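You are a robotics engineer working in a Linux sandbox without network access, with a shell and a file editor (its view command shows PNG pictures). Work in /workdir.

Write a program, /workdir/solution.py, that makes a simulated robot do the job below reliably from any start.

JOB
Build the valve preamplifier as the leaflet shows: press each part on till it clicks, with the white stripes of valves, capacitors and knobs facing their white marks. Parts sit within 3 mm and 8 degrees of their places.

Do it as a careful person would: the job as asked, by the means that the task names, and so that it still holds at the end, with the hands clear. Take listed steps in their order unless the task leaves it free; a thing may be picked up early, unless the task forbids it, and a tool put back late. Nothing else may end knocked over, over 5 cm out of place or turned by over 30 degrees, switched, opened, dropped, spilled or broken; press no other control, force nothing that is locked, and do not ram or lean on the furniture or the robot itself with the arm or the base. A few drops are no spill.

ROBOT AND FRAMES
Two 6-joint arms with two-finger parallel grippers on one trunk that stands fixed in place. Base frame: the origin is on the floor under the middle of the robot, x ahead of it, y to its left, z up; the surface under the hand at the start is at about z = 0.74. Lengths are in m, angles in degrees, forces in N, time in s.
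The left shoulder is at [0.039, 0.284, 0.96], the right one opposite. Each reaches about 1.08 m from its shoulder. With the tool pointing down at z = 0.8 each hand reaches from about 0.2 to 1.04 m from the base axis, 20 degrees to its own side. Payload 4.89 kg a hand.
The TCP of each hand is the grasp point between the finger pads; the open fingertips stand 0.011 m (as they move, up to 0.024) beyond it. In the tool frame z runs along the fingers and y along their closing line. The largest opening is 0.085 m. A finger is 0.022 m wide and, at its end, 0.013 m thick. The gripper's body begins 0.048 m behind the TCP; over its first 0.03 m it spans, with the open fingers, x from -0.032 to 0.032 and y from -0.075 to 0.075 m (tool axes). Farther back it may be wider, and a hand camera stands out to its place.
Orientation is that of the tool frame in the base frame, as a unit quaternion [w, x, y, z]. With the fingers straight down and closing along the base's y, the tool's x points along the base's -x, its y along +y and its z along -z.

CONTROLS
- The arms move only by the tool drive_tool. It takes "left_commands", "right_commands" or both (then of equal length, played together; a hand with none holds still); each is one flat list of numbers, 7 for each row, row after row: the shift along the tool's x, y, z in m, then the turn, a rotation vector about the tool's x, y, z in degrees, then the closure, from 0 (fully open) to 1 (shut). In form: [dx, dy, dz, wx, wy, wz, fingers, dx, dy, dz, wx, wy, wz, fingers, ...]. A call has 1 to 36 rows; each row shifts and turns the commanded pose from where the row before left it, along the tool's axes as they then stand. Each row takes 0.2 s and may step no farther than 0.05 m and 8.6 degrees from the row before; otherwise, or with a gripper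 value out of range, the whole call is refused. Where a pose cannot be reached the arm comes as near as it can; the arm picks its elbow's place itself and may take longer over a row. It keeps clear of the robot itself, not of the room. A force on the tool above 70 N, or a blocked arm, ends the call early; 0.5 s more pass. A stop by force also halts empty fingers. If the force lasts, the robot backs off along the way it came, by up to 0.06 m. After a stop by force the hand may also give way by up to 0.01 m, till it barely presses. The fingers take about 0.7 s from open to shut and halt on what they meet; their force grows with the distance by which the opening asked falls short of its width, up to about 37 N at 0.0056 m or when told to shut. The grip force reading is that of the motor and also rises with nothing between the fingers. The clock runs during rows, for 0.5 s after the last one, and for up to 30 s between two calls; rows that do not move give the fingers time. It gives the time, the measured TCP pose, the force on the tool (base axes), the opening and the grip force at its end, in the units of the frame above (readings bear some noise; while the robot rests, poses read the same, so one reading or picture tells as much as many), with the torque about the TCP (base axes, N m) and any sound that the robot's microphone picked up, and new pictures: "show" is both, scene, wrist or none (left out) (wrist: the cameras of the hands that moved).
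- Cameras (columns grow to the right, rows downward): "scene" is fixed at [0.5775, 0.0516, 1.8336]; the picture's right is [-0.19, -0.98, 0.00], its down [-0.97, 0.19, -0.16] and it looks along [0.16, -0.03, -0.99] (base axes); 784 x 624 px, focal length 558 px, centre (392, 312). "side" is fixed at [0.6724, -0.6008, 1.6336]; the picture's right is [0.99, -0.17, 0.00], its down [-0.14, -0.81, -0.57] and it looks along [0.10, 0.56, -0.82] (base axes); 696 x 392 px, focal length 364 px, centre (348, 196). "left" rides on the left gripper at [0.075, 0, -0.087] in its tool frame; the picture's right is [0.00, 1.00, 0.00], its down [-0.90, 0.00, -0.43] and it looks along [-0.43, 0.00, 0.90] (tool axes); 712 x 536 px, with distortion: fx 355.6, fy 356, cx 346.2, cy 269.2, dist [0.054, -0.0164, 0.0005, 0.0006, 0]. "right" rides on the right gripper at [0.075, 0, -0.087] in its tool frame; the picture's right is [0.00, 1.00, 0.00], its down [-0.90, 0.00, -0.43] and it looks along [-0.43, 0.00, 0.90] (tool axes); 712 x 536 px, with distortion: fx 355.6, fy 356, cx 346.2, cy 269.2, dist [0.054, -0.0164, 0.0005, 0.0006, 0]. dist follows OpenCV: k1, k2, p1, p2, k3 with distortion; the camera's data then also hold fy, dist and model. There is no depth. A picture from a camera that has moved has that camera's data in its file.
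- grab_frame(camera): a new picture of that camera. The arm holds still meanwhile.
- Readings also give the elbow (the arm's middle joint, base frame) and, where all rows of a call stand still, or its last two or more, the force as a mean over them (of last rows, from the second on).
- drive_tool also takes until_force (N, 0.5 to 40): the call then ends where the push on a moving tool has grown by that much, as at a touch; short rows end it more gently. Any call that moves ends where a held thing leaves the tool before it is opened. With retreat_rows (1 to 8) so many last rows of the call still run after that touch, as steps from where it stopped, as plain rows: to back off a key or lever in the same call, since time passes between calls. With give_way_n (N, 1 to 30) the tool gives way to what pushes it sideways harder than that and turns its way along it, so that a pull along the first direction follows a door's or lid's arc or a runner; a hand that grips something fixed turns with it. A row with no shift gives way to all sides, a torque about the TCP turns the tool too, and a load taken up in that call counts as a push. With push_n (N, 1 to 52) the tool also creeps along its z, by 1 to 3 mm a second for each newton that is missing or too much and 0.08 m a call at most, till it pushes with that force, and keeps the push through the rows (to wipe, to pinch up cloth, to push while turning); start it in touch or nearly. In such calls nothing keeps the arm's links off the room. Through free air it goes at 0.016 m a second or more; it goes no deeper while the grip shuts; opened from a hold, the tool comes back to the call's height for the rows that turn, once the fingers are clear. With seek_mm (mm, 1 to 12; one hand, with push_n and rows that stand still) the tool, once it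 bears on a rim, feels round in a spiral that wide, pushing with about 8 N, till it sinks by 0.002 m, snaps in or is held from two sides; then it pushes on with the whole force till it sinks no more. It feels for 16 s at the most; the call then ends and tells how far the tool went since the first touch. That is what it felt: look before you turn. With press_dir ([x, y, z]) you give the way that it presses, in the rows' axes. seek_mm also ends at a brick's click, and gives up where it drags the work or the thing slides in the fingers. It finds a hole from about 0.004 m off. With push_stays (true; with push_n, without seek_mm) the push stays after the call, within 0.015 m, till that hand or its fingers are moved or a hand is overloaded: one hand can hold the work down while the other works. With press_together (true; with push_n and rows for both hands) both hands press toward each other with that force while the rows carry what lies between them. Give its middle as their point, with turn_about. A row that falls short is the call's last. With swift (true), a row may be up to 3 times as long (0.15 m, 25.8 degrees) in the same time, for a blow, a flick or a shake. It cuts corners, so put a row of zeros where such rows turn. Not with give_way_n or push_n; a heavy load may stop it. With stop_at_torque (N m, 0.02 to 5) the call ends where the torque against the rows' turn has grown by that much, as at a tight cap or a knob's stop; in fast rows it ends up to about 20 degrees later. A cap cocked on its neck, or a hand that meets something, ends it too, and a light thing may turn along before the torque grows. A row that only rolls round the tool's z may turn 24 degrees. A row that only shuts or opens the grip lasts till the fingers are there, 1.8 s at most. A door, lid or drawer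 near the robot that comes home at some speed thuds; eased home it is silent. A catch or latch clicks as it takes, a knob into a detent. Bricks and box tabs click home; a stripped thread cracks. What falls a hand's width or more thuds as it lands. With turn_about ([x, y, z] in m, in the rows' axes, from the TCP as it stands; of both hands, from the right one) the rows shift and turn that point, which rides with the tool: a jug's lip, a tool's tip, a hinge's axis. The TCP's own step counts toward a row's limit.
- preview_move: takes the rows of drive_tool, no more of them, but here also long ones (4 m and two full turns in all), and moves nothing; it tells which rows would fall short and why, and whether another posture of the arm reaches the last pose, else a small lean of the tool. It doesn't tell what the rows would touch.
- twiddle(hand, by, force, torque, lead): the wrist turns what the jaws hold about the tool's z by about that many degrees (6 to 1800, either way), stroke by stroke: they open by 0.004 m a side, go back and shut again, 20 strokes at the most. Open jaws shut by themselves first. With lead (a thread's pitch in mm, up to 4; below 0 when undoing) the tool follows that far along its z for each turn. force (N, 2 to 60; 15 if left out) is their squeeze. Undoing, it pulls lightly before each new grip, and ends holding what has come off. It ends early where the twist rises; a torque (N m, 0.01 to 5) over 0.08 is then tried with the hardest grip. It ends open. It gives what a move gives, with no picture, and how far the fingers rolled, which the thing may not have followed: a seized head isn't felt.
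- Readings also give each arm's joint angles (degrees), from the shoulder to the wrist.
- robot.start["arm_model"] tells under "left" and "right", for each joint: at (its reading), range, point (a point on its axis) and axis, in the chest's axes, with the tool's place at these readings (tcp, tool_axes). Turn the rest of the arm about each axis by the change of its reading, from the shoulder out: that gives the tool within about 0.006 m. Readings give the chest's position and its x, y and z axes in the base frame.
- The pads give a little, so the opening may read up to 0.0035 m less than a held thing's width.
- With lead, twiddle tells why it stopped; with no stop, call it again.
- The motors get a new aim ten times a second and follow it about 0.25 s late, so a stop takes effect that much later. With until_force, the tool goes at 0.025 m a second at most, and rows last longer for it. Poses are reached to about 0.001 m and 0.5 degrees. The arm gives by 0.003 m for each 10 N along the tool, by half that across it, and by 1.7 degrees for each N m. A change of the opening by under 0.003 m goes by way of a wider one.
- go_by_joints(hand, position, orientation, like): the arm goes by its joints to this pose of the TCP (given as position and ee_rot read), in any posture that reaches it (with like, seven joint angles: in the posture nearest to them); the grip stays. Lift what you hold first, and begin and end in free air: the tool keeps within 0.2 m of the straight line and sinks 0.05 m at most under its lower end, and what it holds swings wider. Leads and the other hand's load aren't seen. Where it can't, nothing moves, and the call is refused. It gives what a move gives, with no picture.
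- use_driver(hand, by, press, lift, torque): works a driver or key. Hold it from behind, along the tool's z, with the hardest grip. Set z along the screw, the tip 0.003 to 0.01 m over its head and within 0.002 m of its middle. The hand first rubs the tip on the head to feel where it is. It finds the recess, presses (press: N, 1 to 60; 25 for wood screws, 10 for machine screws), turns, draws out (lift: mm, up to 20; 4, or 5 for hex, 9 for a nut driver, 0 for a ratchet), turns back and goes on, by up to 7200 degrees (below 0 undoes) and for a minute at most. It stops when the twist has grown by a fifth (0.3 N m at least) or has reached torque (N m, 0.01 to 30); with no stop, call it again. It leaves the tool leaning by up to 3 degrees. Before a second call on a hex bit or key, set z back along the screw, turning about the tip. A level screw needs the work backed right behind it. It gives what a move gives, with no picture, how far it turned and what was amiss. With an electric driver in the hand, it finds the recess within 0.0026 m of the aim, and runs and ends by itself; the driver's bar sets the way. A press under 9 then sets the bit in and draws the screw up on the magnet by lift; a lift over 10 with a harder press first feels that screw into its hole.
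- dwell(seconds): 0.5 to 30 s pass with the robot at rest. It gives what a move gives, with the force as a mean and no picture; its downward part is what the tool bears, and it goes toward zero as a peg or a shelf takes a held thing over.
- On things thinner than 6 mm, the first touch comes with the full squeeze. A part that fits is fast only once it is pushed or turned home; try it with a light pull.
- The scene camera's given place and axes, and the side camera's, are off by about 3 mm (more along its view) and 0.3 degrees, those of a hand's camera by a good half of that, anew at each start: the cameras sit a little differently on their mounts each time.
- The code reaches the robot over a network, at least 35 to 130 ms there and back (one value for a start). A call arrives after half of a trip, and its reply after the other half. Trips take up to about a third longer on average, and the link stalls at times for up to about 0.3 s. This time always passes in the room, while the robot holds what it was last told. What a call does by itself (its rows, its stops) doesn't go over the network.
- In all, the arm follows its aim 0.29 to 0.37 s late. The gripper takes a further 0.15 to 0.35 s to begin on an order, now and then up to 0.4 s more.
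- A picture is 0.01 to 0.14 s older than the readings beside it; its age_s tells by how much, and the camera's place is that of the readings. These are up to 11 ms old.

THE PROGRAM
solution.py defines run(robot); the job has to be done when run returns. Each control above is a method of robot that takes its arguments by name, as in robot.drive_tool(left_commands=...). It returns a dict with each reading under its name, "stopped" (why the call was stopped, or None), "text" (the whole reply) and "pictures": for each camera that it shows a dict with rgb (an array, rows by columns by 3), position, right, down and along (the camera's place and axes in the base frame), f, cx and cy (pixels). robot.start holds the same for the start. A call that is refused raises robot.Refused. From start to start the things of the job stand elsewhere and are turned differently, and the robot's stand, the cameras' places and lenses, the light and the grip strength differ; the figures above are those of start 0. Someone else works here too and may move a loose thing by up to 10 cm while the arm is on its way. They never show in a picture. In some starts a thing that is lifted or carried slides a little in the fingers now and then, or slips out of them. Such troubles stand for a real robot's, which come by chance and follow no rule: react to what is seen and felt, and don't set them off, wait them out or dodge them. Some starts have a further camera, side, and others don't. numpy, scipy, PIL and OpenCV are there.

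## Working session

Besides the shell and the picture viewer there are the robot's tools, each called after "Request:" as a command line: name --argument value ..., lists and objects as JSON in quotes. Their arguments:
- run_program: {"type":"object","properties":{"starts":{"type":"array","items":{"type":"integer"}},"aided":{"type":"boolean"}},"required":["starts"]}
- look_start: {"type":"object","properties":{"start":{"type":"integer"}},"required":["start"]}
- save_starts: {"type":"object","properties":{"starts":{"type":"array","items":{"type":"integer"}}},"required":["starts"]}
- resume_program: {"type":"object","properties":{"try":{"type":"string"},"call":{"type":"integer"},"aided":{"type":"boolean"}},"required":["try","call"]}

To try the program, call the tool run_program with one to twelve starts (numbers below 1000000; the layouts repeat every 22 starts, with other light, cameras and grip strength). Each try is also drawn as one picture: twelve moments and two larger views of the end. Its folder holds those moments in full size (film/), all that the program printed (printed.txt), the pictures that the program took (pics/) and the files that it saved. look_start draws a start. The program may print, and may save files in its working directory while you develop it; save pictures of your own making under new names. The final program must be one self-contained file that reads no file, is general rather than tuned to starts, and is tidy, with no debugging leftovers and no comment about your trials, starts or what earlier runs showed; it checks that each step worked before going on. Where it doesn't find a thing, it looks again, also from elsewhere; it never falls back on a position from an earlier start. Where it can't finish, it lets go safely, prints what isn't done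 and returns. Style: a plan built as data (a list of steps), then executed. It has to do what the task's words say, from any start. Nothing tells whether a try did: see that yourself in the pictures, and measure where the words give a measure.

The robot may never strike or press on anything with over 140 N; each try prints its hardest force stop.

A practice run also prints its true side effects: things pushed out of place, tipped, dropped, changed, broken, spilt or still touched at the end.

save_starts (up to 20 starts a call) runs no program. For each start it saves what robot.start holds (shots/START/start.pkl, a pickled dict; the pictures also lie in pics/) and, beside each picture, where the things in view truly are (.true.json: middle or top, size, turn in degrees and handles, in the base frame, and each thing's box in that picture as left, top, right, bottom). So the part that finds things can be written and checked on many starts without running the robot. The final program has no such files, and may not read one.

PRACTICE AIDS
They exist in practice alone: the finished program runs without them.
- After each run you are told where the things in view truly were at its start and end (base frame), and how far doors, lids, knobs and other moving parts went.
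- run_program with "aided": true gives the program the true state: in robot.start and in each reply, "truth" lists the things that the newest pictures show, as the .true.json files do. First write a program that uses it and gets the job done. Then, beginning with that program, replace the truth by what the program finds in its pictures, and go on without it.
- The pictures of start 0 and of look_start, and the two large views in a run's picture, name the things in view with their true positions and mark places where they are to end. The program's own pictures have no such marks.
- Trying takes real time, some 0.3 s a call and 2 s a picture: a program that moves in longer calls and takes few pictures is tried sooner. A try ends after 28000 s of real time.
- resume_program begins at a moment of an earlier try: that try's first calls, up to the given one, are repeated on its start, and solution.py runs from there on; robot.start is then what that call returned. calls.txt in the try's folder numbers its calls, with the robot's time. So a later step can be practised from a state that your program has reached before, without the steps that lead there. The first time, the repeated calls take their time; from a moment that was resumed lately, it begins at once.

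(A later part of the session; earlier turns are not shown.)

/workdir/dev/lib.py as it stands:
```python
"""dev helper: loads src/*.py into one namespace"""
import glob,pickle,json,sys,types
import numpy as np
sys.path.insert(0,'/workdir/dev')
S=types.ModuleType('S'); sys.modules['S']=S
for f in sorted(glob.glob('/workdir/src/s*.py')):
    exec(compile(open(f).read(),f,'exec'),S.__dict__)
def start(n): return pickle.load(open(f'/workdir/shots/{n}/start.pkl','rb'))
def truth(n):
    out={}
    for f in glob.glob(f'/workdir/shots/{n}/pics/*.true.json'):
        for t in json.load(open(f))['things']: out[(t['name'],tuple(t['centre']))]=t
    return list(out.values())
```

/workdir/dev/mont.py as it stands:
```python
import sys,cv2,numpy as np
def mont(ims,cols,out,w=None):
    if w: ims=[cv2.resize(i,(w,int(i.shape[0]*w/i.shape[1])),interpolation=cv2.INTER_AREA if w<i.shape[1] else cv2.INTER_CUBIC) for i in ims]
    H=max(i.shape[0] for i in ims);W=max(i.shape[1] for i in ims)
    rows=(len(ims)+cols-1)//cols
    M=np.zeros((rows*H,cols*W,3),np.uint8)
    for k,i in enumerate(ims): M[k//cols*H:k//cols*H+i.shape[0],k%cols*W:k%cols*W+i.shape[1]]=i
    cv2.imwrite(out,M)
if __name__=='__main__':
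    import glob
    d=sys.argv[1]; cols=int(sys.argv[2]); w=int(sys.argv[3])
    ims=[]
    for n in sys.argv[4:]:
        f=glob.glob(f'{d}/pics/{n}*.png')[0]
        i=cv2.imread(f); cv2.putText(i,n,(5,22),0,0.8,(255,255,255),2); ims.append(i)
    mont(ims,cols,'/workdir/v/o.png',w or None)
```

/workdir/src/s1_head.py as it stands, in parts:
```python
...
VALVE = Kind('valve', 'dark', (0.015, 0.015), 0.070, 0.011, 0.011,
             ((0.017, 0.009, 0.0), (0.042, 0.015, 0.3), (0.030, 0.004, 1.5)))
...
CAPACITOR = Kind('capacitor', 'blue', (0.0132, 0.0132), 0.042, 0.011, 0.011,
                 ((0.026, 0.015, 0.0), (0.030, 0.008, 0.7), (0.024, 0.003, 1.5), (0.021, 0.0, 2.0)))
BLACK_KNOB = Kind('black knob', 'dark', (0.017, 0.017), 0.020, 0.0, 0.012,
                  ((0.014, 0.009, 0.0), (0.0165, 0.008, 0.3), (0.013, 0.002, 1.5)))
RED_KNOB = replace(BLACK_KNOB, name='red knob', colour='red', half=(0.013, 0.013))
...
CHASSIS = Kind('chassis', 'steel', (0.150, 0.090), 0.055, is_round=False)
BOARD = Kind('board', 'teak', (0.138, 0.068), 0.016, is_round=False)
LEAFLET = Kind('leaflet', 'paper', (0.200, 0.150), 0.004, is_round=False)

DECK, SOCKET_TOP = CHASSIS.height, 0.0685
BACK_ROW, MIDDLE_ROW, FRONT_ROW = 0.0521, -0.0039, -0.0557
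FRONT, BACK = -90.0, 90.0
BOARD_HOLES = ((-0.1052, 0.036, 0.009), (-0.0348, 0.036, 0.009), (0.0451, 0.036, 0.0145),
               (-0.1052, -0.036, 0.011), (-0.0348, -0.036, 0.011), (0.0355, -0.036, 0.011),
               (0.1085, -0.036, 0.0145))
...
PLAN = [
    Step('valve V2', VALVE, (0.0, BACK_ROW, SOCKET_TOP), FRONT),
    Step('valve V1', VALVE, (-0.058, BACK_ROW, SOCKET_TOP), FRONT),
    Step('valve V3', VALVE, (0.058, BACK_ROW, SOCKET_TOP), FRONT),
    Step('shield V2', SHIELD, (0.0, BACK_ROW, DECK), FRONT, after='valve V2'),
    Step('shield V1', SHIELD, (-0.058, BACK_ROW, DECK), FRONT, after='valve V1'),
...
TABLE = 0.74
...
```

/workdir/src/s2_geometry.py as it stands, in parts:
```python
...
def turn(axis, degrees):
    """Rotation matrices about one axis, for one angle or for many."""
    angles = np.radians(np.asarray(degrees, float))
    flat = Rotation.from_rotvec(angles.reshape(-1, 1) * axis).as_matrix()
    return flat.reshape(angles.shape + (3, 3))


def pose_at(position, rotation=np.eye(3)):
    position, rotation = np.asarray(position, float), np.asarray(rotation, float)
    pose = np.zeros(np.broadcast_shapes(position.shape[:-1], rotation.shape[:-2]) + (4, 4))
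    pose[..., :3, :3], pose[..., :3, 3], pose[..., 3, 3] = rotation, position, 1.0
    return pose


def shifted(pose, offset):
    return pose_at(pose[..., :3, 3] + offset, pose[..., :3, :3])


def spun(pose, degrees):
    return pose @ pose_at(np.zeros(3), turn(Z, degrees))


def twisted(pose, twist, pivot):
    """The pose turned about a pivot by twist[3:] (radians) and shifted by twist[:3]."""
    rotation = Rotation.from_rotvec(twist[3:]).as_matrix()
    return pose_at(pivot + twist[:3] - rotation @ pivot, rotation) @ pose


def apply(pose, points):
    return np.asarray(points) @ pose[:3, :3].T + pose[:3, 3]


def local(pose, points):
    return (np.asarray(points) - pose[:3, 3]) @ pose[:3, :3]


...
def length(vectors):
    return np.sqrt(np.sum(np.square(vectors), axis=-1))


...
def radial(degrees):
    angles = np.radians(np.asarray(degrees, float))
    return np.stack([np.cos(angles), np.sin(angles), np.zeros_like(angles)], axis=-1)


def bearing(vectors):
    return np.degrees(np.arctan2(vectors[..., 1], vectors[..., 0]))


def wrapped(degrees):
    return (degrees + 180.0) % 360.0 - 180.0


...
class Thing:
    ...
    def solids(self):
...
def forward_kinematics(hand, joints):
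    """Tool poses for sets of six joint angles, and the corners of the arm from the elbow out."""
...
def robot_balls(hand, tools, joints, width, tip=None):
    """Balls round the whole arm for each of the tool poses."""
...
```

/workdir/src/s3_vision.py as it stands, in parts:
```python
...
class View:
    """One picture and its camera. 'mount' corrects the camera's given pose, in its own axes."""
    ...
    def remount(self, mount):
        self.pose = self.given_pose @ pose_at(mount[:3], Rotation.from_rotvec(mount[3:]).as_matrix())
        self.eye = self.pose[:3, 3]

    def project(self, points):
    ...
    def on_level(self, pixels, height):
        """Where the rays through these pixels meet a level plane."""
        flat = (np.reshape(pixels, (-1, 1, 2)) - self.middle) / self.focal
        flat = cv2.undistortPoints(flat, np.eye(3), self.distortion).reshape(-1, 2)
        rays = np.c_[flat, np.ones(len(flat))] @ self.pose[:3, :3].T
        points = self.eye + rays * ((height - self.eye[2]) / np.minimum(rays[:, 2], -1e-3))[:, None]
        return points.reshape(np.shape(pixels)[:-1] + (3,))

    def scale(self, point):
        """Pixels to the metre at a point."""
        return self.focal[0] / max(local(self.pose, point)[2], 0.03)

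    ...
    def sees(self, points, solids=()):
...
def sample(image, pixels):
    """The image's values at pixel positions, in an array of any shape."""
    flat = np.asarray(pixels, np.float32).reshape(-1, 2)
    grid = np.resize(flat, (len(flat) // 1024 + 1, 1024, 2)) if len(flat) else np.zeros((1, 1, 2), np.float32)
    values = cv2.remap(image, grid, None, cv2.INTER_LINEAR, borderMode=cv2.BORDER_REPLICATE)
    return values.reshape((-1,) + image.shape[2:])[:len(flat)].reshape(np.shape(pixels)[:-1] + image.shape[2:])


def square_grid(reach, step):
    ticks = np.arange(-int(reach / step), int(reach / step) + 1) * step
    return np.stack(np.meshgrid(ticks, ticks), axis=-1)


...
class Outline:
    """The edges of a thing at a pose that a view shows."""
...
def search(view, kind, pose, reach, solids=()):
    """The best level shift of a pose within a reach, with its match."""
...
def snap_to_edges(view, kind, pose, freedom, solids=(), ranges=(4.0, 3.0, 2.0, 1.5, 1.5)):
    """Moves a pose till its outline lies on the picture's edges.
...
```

```bash
cd /workdir && sed -i "s/LEAFLET = Kind('leaflet', 'paper', (0.200, 0.150), 0.004, is_round=False)/LEAFLET = Kind('leaflet', 'paper', (0.210, 0.149), 0.004, is_round=False)\nLEAFLET_LEAN = 60.0/" src/s1_head.py && cat > src/s4_finders.py <<'E'
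# ------------------------------------------------------------------ finding the big things

def hull_of_largest(mask, opening):
    """The convex hull of the mask's largest patch, in pixels; None if there is none."""
    mask = cv2.morphologyEx(mask.astype(np.uint8), cv2.MORPH_OPEN, np.ones((opening, opening)))
    count, labels, stats, _ = cv2.connectedComponentsWithStats(mask)
    if count < 2 or stats[1:, cv2.CC_STAT_AREA].max() < 1500:
        return None
    largest = labels == 1 + np.argmax(stats[1:, cv2.CC_STAT_AREA])
    return cv2.convexHull(cv2.findNonZero(largest.astype(np.uint8)))[:, 0]


def table_hull(view):
    return hull_of_largest(view.likeness('wood') * view.usable > 0.5, 5)


def table_mask(view):
    mask, hull = np.zeros(view.usable.shape, np.uint8), table_hull(view)
    if hull is not None:
        cv2.fillConvexPoly(mask, hull, 1)
    return mask * view.usable


def find_leaflet(view):
    """The leaflet leans back from its lower edge, which rests on the table."""
    paper = cv2.morphologyEx(view.likeness('paper') * view.usable, cv2.MORPH_CLOSE, np.ones((5, 5)))
    hull = hull_of_largest(paper > 0.5, 3)
    if hull is None:
        return None
    corners, best = view.on_level(hull, TABLE), None
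    for heading in np.arange(-45.0, 45.0, 0.5):
        inner = corners @ turn(Z, heading)
        foot = inner[inner[:, 0] < inner[:, 0].min() + 0.006]
        width = np.ptp(foot[:, 1]) - np.ptp(foot[:, 0])
        if best is None or width > best[0]:
            best = width, heading, turn(Z, heading) @ (foot.min(axis=0) + foot.max(axis=0)) / 2
    width, heading, middle = best
    edge = pose_at(middle, turn(Z, heading - 90.0) @ turn(X, LEAFLET_LEAN))
    return Thing(LEAFLET, edge @ pose_at([0.0, LEAFLET.half[1], -LEAFLET.height])) if width > LEAFLET.half[0] else None


def find_slab(view, kind, solids=()):
    """The chassis or the board: the rectangle of its size that best holds its colour."""
    step = 0.004
    xs, ys = np.meshgrid(np.arange(0.45, 1.3, step), np.arange(-0.8, 0.8, step))
    level = np.stack([xs, ys, np.full_like(xs, TABLE + kind.height)], axis=-1)
    pixels = view.project(level)
    inside = np.all((pixels > 0) & (pixels < view.size - 1), axis=-1)
    likeness = (sample(view.likeness(kind.colour) * table_mask(view), pixels) * inside).astype(np.float32)
    best, grid = (0.3, None), square_grid(length(np.array(kind.half)) + 0.02, step)
    for yaw in np.arange(0.0, 180.0, 3.0):
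        over = (np.abs(grid @ turn(Z, yaw)[:2, :2]) - kind.half).max(axis=-1)
        inner, border = over < 0.0, (over >= 0.0) & (over < 0.016)
        scores = cv2.filter2D(likeness, -1, inner / inner.sum() - 0.5 * border / border.sum())
        if scores.max() > best[0]:
            best = scores.max(), pose_at(level.reshape(-1, 3)[scores.argmax()] - kind.height * Z, turn(Z, yaw))
    if best[1] is None:
        return None
    fits = [snap_to_edges(view, kind, spun(best[1], flip), LEVEL_FREEDOM, solids) for flip in (0.0, 180.0)]
    if kind is CHASSIS:
        back_row = [[x, BACK_ROW + y, SOCKET_TOP] for x in np.arange(-0.135, 0.135, 0.004) for y in (-0.008, 0.008)]
        fits = [(-sample(view.likeness('steel'), view.project(apply(pose, back_row))).mean(), pose) for _, pose in fits]
    thing = Thing(kind, max(fits, key=lambda fit: fit[0])[1])
    thing.seen_from = length(thing.centre - view.eye)
    return thing


# ------------------------------------------------------------------ the chassis's print and holes

def landmarks():
    """Rows of: place on the chassis, sign of its contrast, half its window, least and greatest area."""
    dot, hole, mark = (-1.0, 0.0045, 1.5e-6, 9e-6), (-1.0, 0.0042, 4e-6, 20e-6), (1.0, 0.009, 30e-6, 60e-6)
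    rows = []
    for step in PLAN:
        seat = np.array(step.seat)
        if step.kind is VALVE:
            rows.append((seat[0], 0.0226, DECK + 0.0003, *mark))
            rows += [(*(seat + [x, y, 0.0]), *hole) for x, y in ((0.007, 0), (-0.007, 0), (0, 0.0055), (0, -0.0085))]
        elif step.kind in (RED_KNOB, BLACK_KNOB):
            rows.append((seat[0], -0.0314, DECK + 0.0003, *mark))
            rows += [(*(seat + 0.021 * radial(BACK + 27.0 * n))[:2], DECK, *dot) for n in range(-5, 6) if n]
    return np.array(rows)


LANDMARKS = landmarks()


def landmarks_in_sight(view, pose, solids):
    points = apply(pose, LANDMARKS[:, :3])
    rims = points[:, None] + 0.7 * LANDMARKS[:, 4, None, None] * radial([0.0, 90.0, 180.0, 270.0]) + 0.001 * Z
    way = view.eye - points
    return np.all(view.sees(rims, solids), axis=1) & (way[:, 2] / length(way) ** 2 * view.focal[0] > 700.0)


def align_landmarks(view, pose, solids, reach):
    """The chassis's pose within a reach at which most landmarks fall on spots of their kind."""
    chosen = LANDMARKS[landmarks_in_sight(view, pose, solids)]
    if len(chosen) < 5:
        return pose
    logs, middle = np.log(view.rgb.mean(axis=2) + 10.0), apply(pose, chosen[:, :3]).mean(axis=0)
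    blur = 0.001 * view.scale(middle)
    spots = np.clip(cv2.GaussianBlur(logs, (0, 0), blur) - cv2.GaussianBlur(logs, (0, 0), 3 * blur), -0.08, 0.08)
    shifts = np.pad(square_grid(reach, 0.001).reshape(-1, 2), ((0, 0), (0, 1)))
    best = -np.inf, pose
    for yaw in np.linspace(-1.0, 1.0, 7) * reach / 0.35:
        turned = twisted(pose, np.r_[np.zeros(5), yaw], middle)
        scores = sample(spots, view.project(apply(turned, chosen[:, :3]) + shifts[:, None])) @ chosen[:, 3]
        if scores.max() > best[0]:
            best = scores.max(), shifted(turned, shifts[scores.argmax()])
    return best[1]


def spot_landmarks(view, pose, solids):
    """Landmarks found near where the pose puts them: their places on the chassis and in the picture."""
    step, grey, places, pixels = 0.0002, view.rgb.mean(axis=2), [], []
    for *place, sign, reach, least, most in LANDMARKS[landmarks_in_sight(view, pose, solids)]:
        grid = view.project(apply(pose, place + np.pad(square_grid(reach, step), ((0, 0), (0, 0), (0, 1)))))
        patch = sample(grey, grid)
        contrast = sign * (patch - np.median(patch))
        if contrast.max() < 10.0:
            continue
        _, labels, stats, _ = cv2.connectedComponentsWithStats((contrast > 0.5 * contrast.max()).astype(np.uint8))
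        spot = labels == 1 + np.argmax(stats[1:, cv2.CC_STAT_AREA])
        if least < spot.sum() * step ** 2 < most and spot.sum() == spot[1:-1, 1:-1].sum():
            places.append(place)
            pixels.append(grid[spot].mean(axis=0))
    return np.reshape(places, (-1, 3)), np.reshape(pixels, (-1, 2))


def fit_chassis(views, pose, solids, mount=None, reach=0.004):
    """The chassis's pose from its landmarks in a hand camera's views, and that camera's mount.

    Without a mount given, it is worked out too. The pose is None where too few landmarks fit.
    """
    is_free, mount = mount is None, np.zeros(6) if mount is None else mount
    guesses = [align_landmarks(view, pose, solids, reach) for view in views]
    pose = guesses[0]
    for _ in range(2):
        spots = [spot_landmarks(view, guess, solids) for view, guess in zip(views, guesses)]
        if min(len(places) for places, _ in spots) < 5:
            return None, mount

        def moved(values):
            return spun(shifted(pose, [0.001 * values[0], 0.001 * values[1], 0.0]), 0.5 * values[2])

        def misses(values):
            for view in views:
                view.remount(0.001 * values[3:] if is_free else mount)
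            return np.concatenate([(view.project(apply(moved(values), places)) - pixels).ravel()
                                   for view, (places, pixels) in zip(views, spots)] + [0.1 * values])

        values = least_squares(misses, np.r_[np.zeros(3), 1000 * mount][:9 if is_free else 3],
                               loss='soft_l1', f_scale=0.3).x
        errors = length(misses(values)[:-len(values)].reshape(-1, 2))
        pose, mount = moved(values), 0.001 * values[3:] if is_free else mount
        guesses = [pose] * len(views)
    expected = sum(landmarks_in_sight(view, pose, solids).sum() for view in views)
    return (pose if np.sum(errors < 1.0) >= max(5, 0.4 * expected) else None), mount


# ------------------------------------------------------------------ finding the parts

def resting_poses(kind, place):
    """The ways in which a part may rest with its middle over a point of a level surface, and how unlikely each is."""
    yaws = np.arange(0.0, 180.0, 15.0)
    standing = [0.0] if kind.is_round else yaws
    poses = [(pose_at(place + kind.pins * Z, turn(Z, yaw)), 0.0) for yaw in standing if kind is not CAPACITOR]
    if kind.pins and kind is not VALVE:
        poses += [(pose_at(place + kind.height * Z, turn(Z, yaw) @ DOWNWARD), 0.12) for yaw in standing]
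    for roll, yaw in itertools.product((0,) if kind.is_round else (0, 1), np.r_[yaws, yaws + 180.0] if kind is VALVE else yaws):
        rotation = turn(Z, yaw) @ turn(Y, 90.0) @ turn(Z, 90.0 * roll)
        poses.append((pose_at(place + kind.half[roll] * Z - rotation[:, 2] * kind.height / 2, rotation),
                      0.0 if kind is CAPACITOR else 0.1))
    return poses


def holes_of(board):
    return [apply(board.pose, [x, y, BOARD.height]) for x, y, _ in BOARD_HOLES] if board else []


def guesses_at(view, kind, pixel, slabs):
    """Poses of a part that would show at this pixel: on the table, on a slab or in one of the board's holes."""
    guesses = []
    for slab in (None, *slabs):
        level = TABLE + (slab.kind.height if slab else 0.0)
        for pose, penalty in resting_poses(kind, level * Z):
            middle = apply(pose, [0.0, 0.0, kind.height / 2])
            place = view.on_level(pixel, middle[2])
            under = [other for other in slabs if np.all(np.abs(local(other.pose, place)[:2]) < other.kind.half)]
            if under == ([slab] if slab else []):
                guesses.append((shifted(pose, place - middle), penalty + (0.05 if slab else 0.0), 0.012))
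        if slab and slab.kind is BOARD and kind.pins:
            place = view.on_level(pixel, level + kind.height / 2)
            guesses += [(pose_at(hole, turn(Z, yaw)), 0.0, 0.005) for hole in holes_of(slab)
                        if length((hole - place)[:2]) < 0.025
                        for yaw in ([0.0] if kind.is_round else np.arange(0.0, 180.0, 15.0))]
    return guesses


def seeds_of(view, kind, free):
    """Middles of the patches of a part's colour, the thickest first."""
    patches = (view.likeness(kind.colour) * free > 0.5).astype(np.uint8)
    gap = 2 * int(0.004 * view.scale(view.on_level(view.middle, TABLE))) + 1
    patches = cv2.morphologyEx(patches, cv2.MORPH_CLOSE, cv2.getStructuringElement(cv2.MORPH_ELLIPSE, (gap, gap)))
    depth, seeds = cv2.distanceTransform(np.pad(patches, 1), cv2.DIST_L2, 3)[1:-1, 1:-1].copy(), []
    while depth.max() > 1.5 and len(seeds) < 12:
        row, column = np.unravel_index(depth.argmax(), depth.shape)
        pixel, thickness = np.array([column, row], float), depth[row, column]
        size = kind.half[0] * view.scale(view.on_level(pixel, TABLE + 0.02))
        if thickness > 2.5 * size:
            cv2.floodFill(patches, None, (int(column), int(row)), 0)
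            depth *= patches
            continue
        if thickness > 0.22 * size:
            seeds.append(pixel)
        cv2.circle(depth, (int(column), int(row)), int(max(1.7 * size, thickness + 2)), 0, -1)
    return seeds


def find_parts(view, kind, free, slabs, solids):
    """Parts of one kind that show where the picture is free: (match, pose), the best first."""
    found = []
    for pixel in seeds_of(view, kind, free):
        tries = []
        for pose, penalty, reach in guesses_at(view, kind, pixel, slabs):
            score, pose = search(view, kind, pose, reach, solids)
            tries.append((score - penalty, penalty, pose))
        fits = []
        for score, penalty, pose in sorted(tries, key=lambda item: -item[0])[:3]:
            if score > 0.25:
                score, pose = snap_to_edges(view, kind, pose, LEVEL_FREEDOM, solids)
                fits.append((score - penalty, pose))
        found += [max(fits, key=lambda fit: fit[0])] if fits else []
    return sorted(found, key=lambda fit: -fit[0])
E
cat > dev/t_big.py <<'E'
from lib import *
import cv2,time
from mont import mont
def scene_view(s,cam='scene'):
    v=S.View(s['pictures'][cam])
    for h in S.SIDES:
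        q=np.delete(s[h+'_joint angles'],2)[None]; T=S.forward_kinematics(h,q)[0]
        c,r=S.robot_balls(h,T,q,.085)
        for p,rad in zip(c[0],r):
            cv2.circle(v.usable,tuple(v.project(p).round().astype(int).tolist()),int((rad+.015)*v.scale(p)),0,-1)
    return v
def draw(im,v,t,col,k=1):
    o=S.Outline(v,t.kind,t.pose)
    for p in (o.pixels+.5)*k: cv2.circle(im,(int(p[0]),int(p[1])),0 if k==1 and t.kind in S.KINDS else 1,col,-1)
if __name__=='__main__':
  ims=[]
  for n in range(40):
    s=start(n); v=scene_view(s); t0=time.time()
    L=S.find_leaflet(v); C=S.find_slab(v,S.CHASSIS); B=S.find_slab(v,S.BOARD,C.solids())
    T={t['name']:t for t in truth(n)}
    c=T['preamp chassis']; b=T['valve board']
    e=lambda th,t,o:(((th.pose[:2,3]-t['centre'][:2])*1e3).round(0).tolist(),round(float(S.wrapped(S.bearing(th.pose[:3,0])-t['yaw']-o)),1)) if th else None
    print(n,e(C,c,0),e(B,b,90),L and L.pose[:2,3].round(2),round(time.time()-t0,1))
    im=s['pictures']['scene']['rgb'][...,::-1].copy()
    im[S.table_mask(v)<.5]//=2
    for t in (L,C,B):
        if t: draw(im,v,t,(0,255,0))
    ims.append(im)
  mont([ims[i] for i in (3,8,11,17,24,31)],3,'/workdir/v/o.png',640)
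E
cd dev && python3 t_big.py
```

```text
0 ([-1.0, 1.0], -0.3) ([-2.0, -1.0], 0.7) [ 1.15 -0.06] 2.0
1 ([5.0, 1.0], -0.3) ([7.0, 3.0], 0.3) [1.15 0.05] 2.0
2 ([4.0, 2.0], -0.1) ([1.0, 1.0], 0.1) None 2.0
3 ([4.0, 0.0], -0.4) ([5.0, 2.0], 0.0) [ 1.05 -0.03] 2.0
4 ([-6.0, -3.0], -0.5) ([-5.0, -3.0], 0.1) [ 1.15 -0.09] 1.9
5 ([-8.0, 0.0], -0.2) ([-6.0, -0.0], 0.4) [1.13 0.05] 1.7Traceback (most recent call last):
  File "/workdir/dev/t_big.py", line 21, in <module>
    c=T['preamp chassis']; b=T['valve board']
                             ~^^^^^^^^^^^^^^^
KeyError: 'valve board'
```

View /workdir/v/o.png

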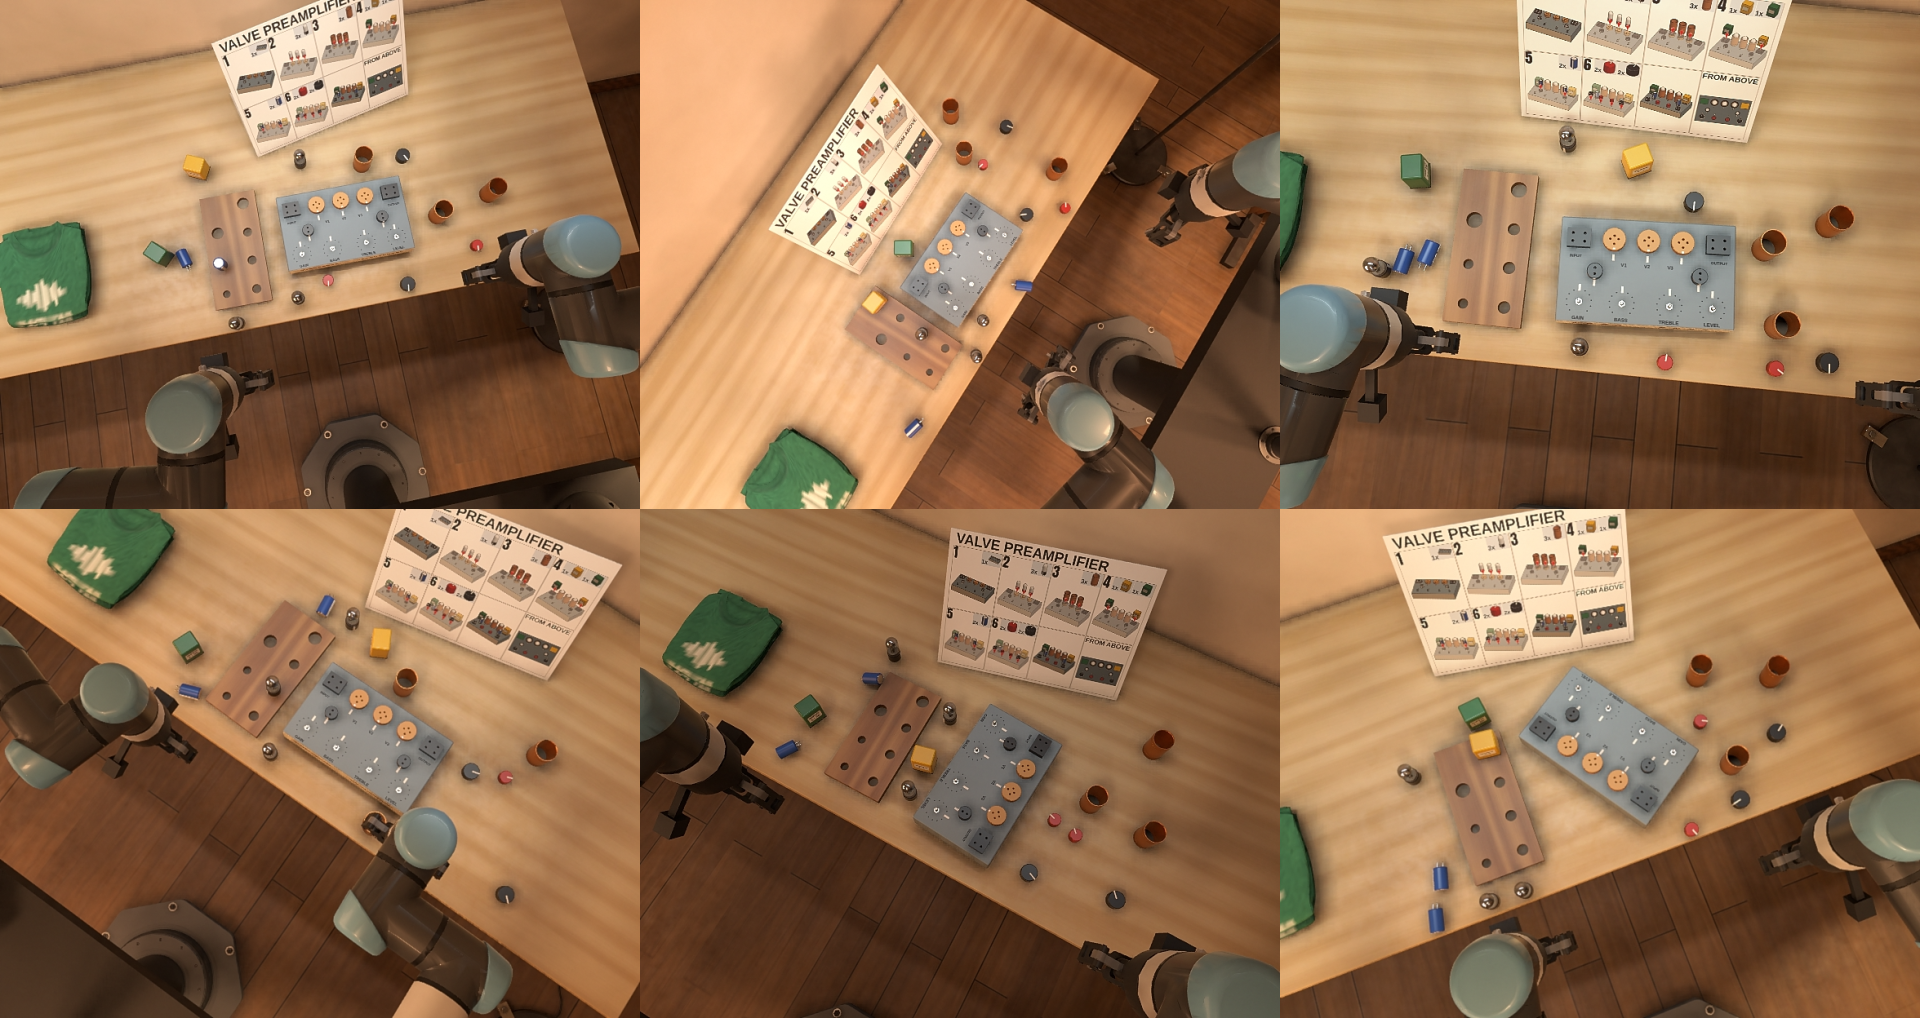

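```bash
cd /workdir/dev && sed -i "s/c=T\['preamp chassis'\]; b=T\['valve board'\]/c=T.get('preamp chassis'); b=T.get('valve board')/; s/if th else None/if th and t else (th is not None)/" t_big.py && python3 t_big.py; python3 - <<'E'
from lib import *
for n in (0,22,6,28):
    print(n,sorted((t['name'][:7],t['centre'][:2]) for t in truth(n))[:7])
E
```

```text
0 ([-1.0, 1.0], -0.3) ([-2.0, -1.0], 0.7) [ 1.15 -0.06] 2.0
1 ([5.0, 1.0], -0.3) ([7.0, 3.0], 0.3) [1.15 0.05] 1.9
2 ([4.0, 2.0], -0.1) ([1.0, 1.0], 0.1) None 2.2
3 ([4.0, 0.0], -0.4) ([5.0, 2.0], 0.0) [ 1.05 -0.03] 2.0
4 ([-6.0, -3.0], -0.5) ([-5.0, -3.0], 0.1) [ 1.15 -0.09] 2.0
5 ([-8.0, 0.0], -0.2) ([-6.0, -0.0], 0.4) [1.13 0.05] 2.1
6 ([-2.0, -2.0], 0.3) True [1.14 0.03] 2.0
7 ([-1.0, 3.0], -0.3) ([-0.0, 0.0], -0.0) [ 1.13 -0.04] 1.9
8 ([4.0, -0.0], 0.2) ([4.0, 2.0], -0.1) [ 1.14 -0.11] 2.1
9 ([-1.0, -5.0], -0.1) ([-1.0, -3.0], -0.1) [ 1.12 -0.03] 2.0
10 ([-2.0, 6.0], 0.2) ([-3.0, 7.0], 0.3) [1.13 0.16] 1.7
11 ([-0.0, -3.0], 0.0) ([-1.0, -2.0], -0.1) [ 1.16 -0.15] 1.6
12 ([3.0, 1.0], -0.4) ([5.0, 1.0], -0.1) [ 1.15 -0.13] 1.6
13 ([4.0, 2.0], -0.1) True [ 1.16 -0.09] 1.9
14 ([-8.0, -2.0], -0.1) True [1.13 0.06] 1.8
15 ([1.0, -3.0], -0.5) ([1.0, -2.0], 0.1) [1.14 0.1 ] 1.9
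16 ([-5.0, -4.0], 0.2) ([20.0, -3.0], -178.9) [ 1.14 -0.08] 2.0
17 ([-1.0, 2.0], 0.2) ([-3.0, -2.0], -0.2) [1.21 0.02] 2.2
18 ([6.0, -6.0], -0.3) ([6.0, -6.0], 0.0) [ 1.19 -0.16] 1.9
19 ([6.0, 4.0], 0.1) ([5.0, 4.0], -0.2) [ 1.14 -0.01] 1.8
20 ([5.0, -1.0], 0.3) True [1.13 0.15] 2.0
21 ([-6.0, -2.0], -0.1) ([-6.0, -3.0], -0.1) [1.15 0.02] 2.1
22 ([-4.0, -11.0], -0.7) ([-3.0, -10.0], -0.2) [ 1.15 -0.08] 2.0
23 ([0.0, -3.0], 0.5) ([-1.0, -3.0], 0.5) [1.14 0.04] 1.9
24 ([-0.0, -1.0], -0.3) ([-0.0, -4.0], -0.1) None 1.9
25 ([-2.0, -3.0], -0.0) ([-3.0, -1.0], 0.4) [1.09 0.  ] 1.9
26 ([1.0, 2.0], -0.3) ([2.0, -1.0], -0.2) [ 1.15 -0.09] 1.9
27 ([-2.0, -4.0], -0.3) ([-3.0, -3.0], 0.4) [1.14 0.04] 1.8
28 ([3.0, -3.0], -0.1) True [1.15 0.02] 1.6
29 ([1.0, 3.0], -0.4) ([2.0, 3.0], -0.1) [ 1.13 -0.04] 1.8
30 ([3.0, -2.0], 0.5) ([2.0, -1.0], 0.1) [ 1.14 -0.12] 1.8
31 ([2.0, 3.0], -0.1) ([1.0, 4.0], 0.1) [ 1.12 -0.02] 1.8
32 ([4.0, -1.0], -0.5) ([5.0, -1.0], -0.3) [1.14 0.16] 1.8
33 ([-5.0, 3.0], 0.6) ([-6.0, 4.0], 0.3) [ 1.16 -0.14] 1.7
34 ([-1.0, -2.0], 0.4) ([21.0, -0.0], -179.6) [ 1.14 -0.13] 1.6
35 ([-7.0, 4.0], -0.6) ([-5.0, 4.0], -0.3) [ 1.15 -0.09] 1.9
36 ([-4.0, -3.0], 0.0) ([-6.0, -5.0], 0.1) [1.13 0.06] 1.8
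37 ([3.0, -1.0], 0.1) True [1.14 0.1 ] 1.9
38 ([-2.0, -0.0], 0.4) ([-3.0, -1.0], 0.1) [ 1.15 -0.08] 2.0
39 ([4.0, -2.0], -0.9) ([5.0, -4.0], -0.6) [1.21 0.02] 1.9
0 [('capacit', [0.771, 0.254]), ('capacit', [0.801, 0.341]), ('large k', [0.641, -0.173]), ('large k', [0.957, -0.233]), ('preamp ', [0.809, -0.052]), ('small k', [0.686, 0.012]), ('small k', [0.7, -0.357])]
22 [('capacit', [0.771, 0.254]), ('capacit', [0.801, 0.341]), ('large k', [0.641, -0.173]), ('large k', [0.957, -0.233]), ('preamp ', [0.809, -0.052]), ('small k', [0.686, 0.012]), ('small k', [0.7, -0.357])]
6 [('capacit', [0.677, 0.107]), ('capacit', [0.715, 0.029]), ('large k', [0.681, -0.346]), ('large k', [1.066, -0.277]), ('preamp ', [0.85, -0.03]), ('small k', [0.694, -0.204]), ('small k', [0.728, -0.006])]
28 [('capacit', [0.677, 0.107]), ('capacit', [0.715, 0.029]), ('large k', [0.681, -0.346]), ('large k', [1.066, -0.277]), ('preamp ', [0.85, -0.03]), ('small k', [0.694, -0.204]), ('small k', [0.728, -0.006])]
```

```bash
cd /workdir/dev && python3 - <<'E'
from t_big import *
ims=[]
for n,c in ((2,'paper'),(3,'paper'),(25,'paper'),(16,'teak'),(34,'teak'),(20,'teak')):
    s=start(n); v=scene_view(s); im=s['pictures']['scene']['rgb'][...,::-1].copy()
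    L=S.find_leaflet(v); C=S.find_slab(v,S.CHASSIS); B=S.find_slab(v,S.BOARD,C.solids())
    im[...,0]=np.maximum(im[...,0]//2,v.likeness(c)*255); im[S.table_mask(v)<.5,1:]//=2
    for t in (L,C,B):
        if t: draw(im,v,t,(0,255,0))
    ims.append(im)
mont(ims,3,'/workdir/v/o.png',640)
E
```

```text
(no output)
```

View /workdir/v/o.png

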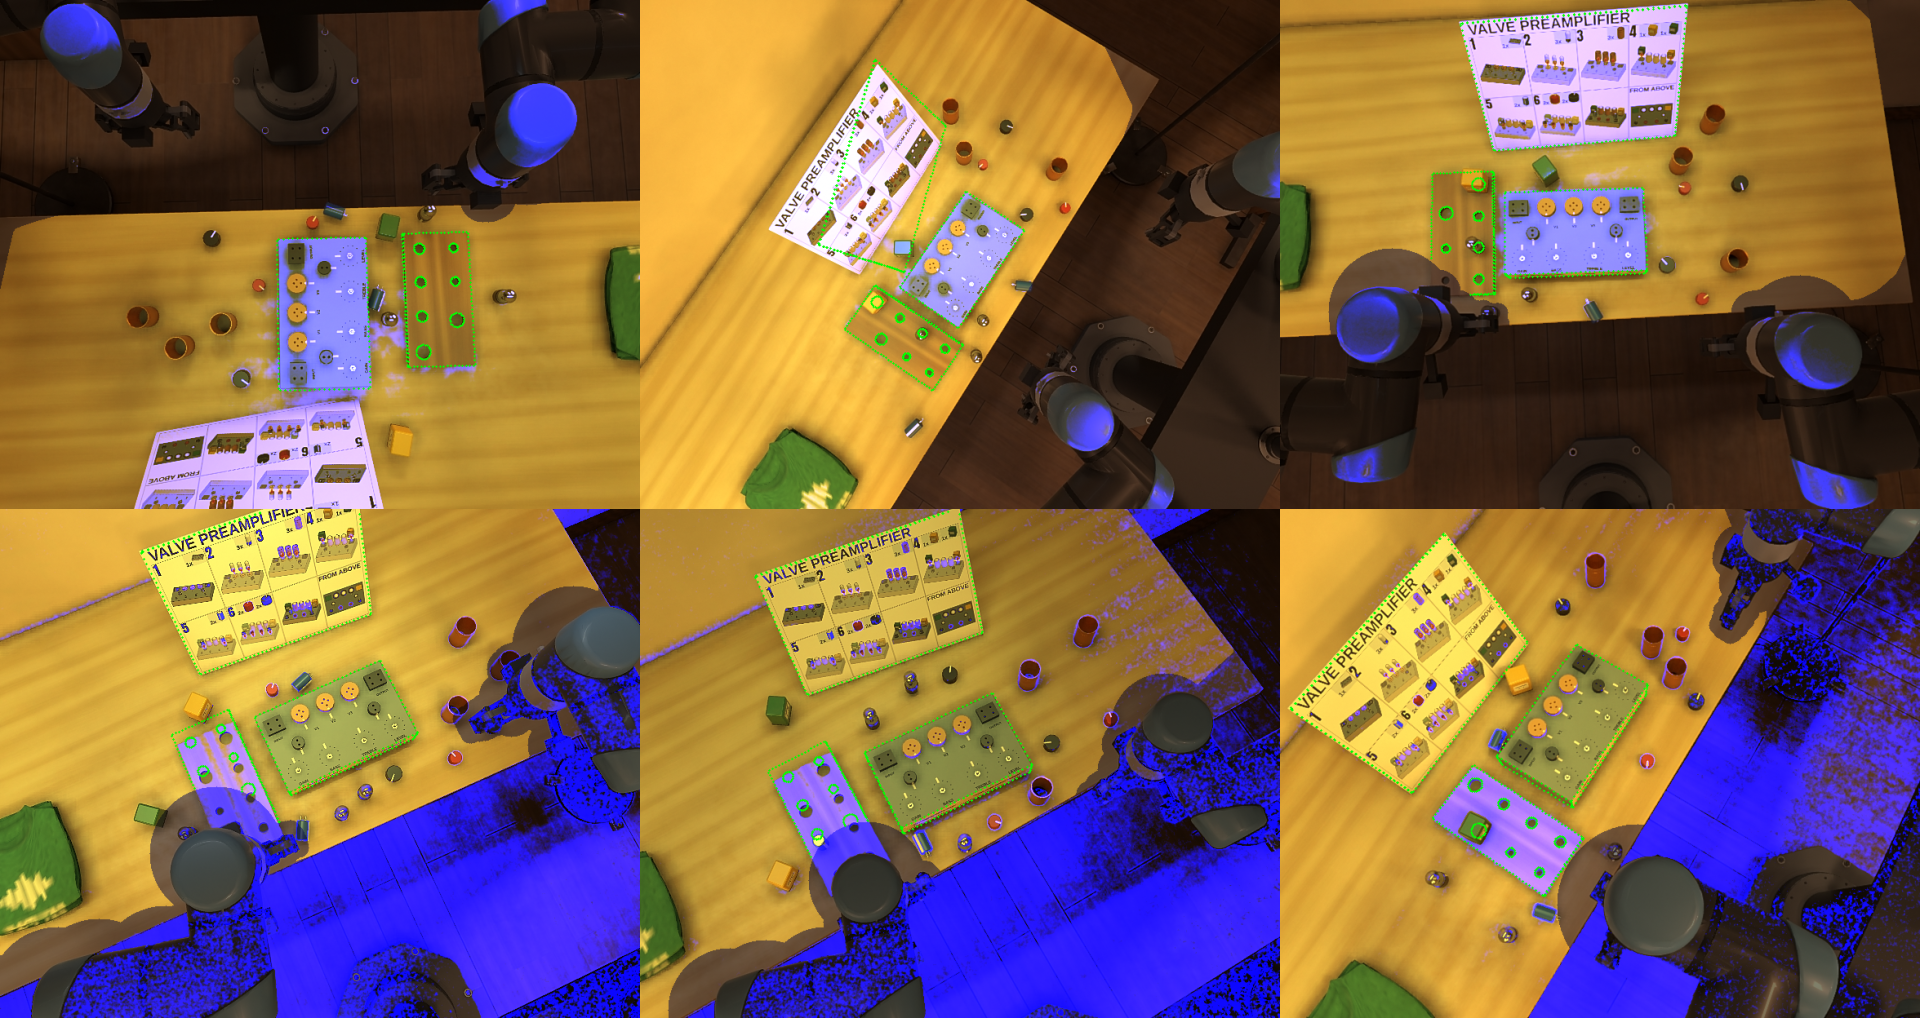

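```bash
cd /workdir/dev && python3 - <<'E'
from t_big import *
for n in range(0,40,3):
    s=start(n); v=scene_view(s); L=S.find_leaflet(v); C=S.find_slab(v,S.CHASSIS)
    if n==3: continue
    logs=(np.log(cv2.GaussianBlur(v.rgb,(0,0),.6)+4)-v.wood).astype(np.float32)
    out=[]
    for t,z in ((L,.004),(C,.055)):
        g=np.array([[x,y,z] for x in np.linspace(-.9,.9,40)*t.kind.half[0] for y in np.linspace(-.95,0,30)*t.kind.half[1]])
        r,gr,b=S.sample(logs,v.project(S.apply(t.pose,g))).T
        k=gr>=np.median(gr) if t is L else np.abs(gr-np.median(gr))<.1
        out.append([np.percentile(a[k],[5,95]).round(2).tolist() for a in (r-gr,b-gr,gr)])
    print(n,*out)
E
```

```text
0 [[-0.15, -0.11], [0.19, 0.22], [0.26, 0.36]] [[-0.27, -0.25], [0.32, 0.34], [-0.02, 0.09]]
6 [[-0.13, -0.09], [0.18, 0.22], [0.3, 0.41]] [[-0.28, -0.25], [0.33, 0.35], [-0.07, 0.05]]
9 [[-0.13, -0.09], [0.18, 0.23], [0.33, 0.44]] [[-0.32, -0.27], [0.33, 0.36], [-0.04, 0.07]]
12 [[-0.13, -0.09], [0.17, 0.21], [0.28, 0.39]] [[-0.27, -0.24], [0.32, 0.34], [-0.07, 0.05]]
15 [[-0.12, -0.09], [0.19, 0.22], [0.3, 0.42]] [[-0.38, -0.25], [0.33, 0.37], [-0.05, 0.05]]
18 [[-0.12, -0.08], [0.17, 0.21], [0.29, 0.39]] [[-0.29, -0.25], [0.33, 0.36], [-0.07, 0.04]]
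21 [[-0.16, -0.1], [0.19, 0.23], [0.32, 0.43]] [[-0.29, -0.26], [0.35, 0.38], [-0.05, 0.07]]Traceback (most recent call last):
  File "<stdin>", line 8, in <module>
AttributeError: 'NoneType' object has no attribute 'kind'
```

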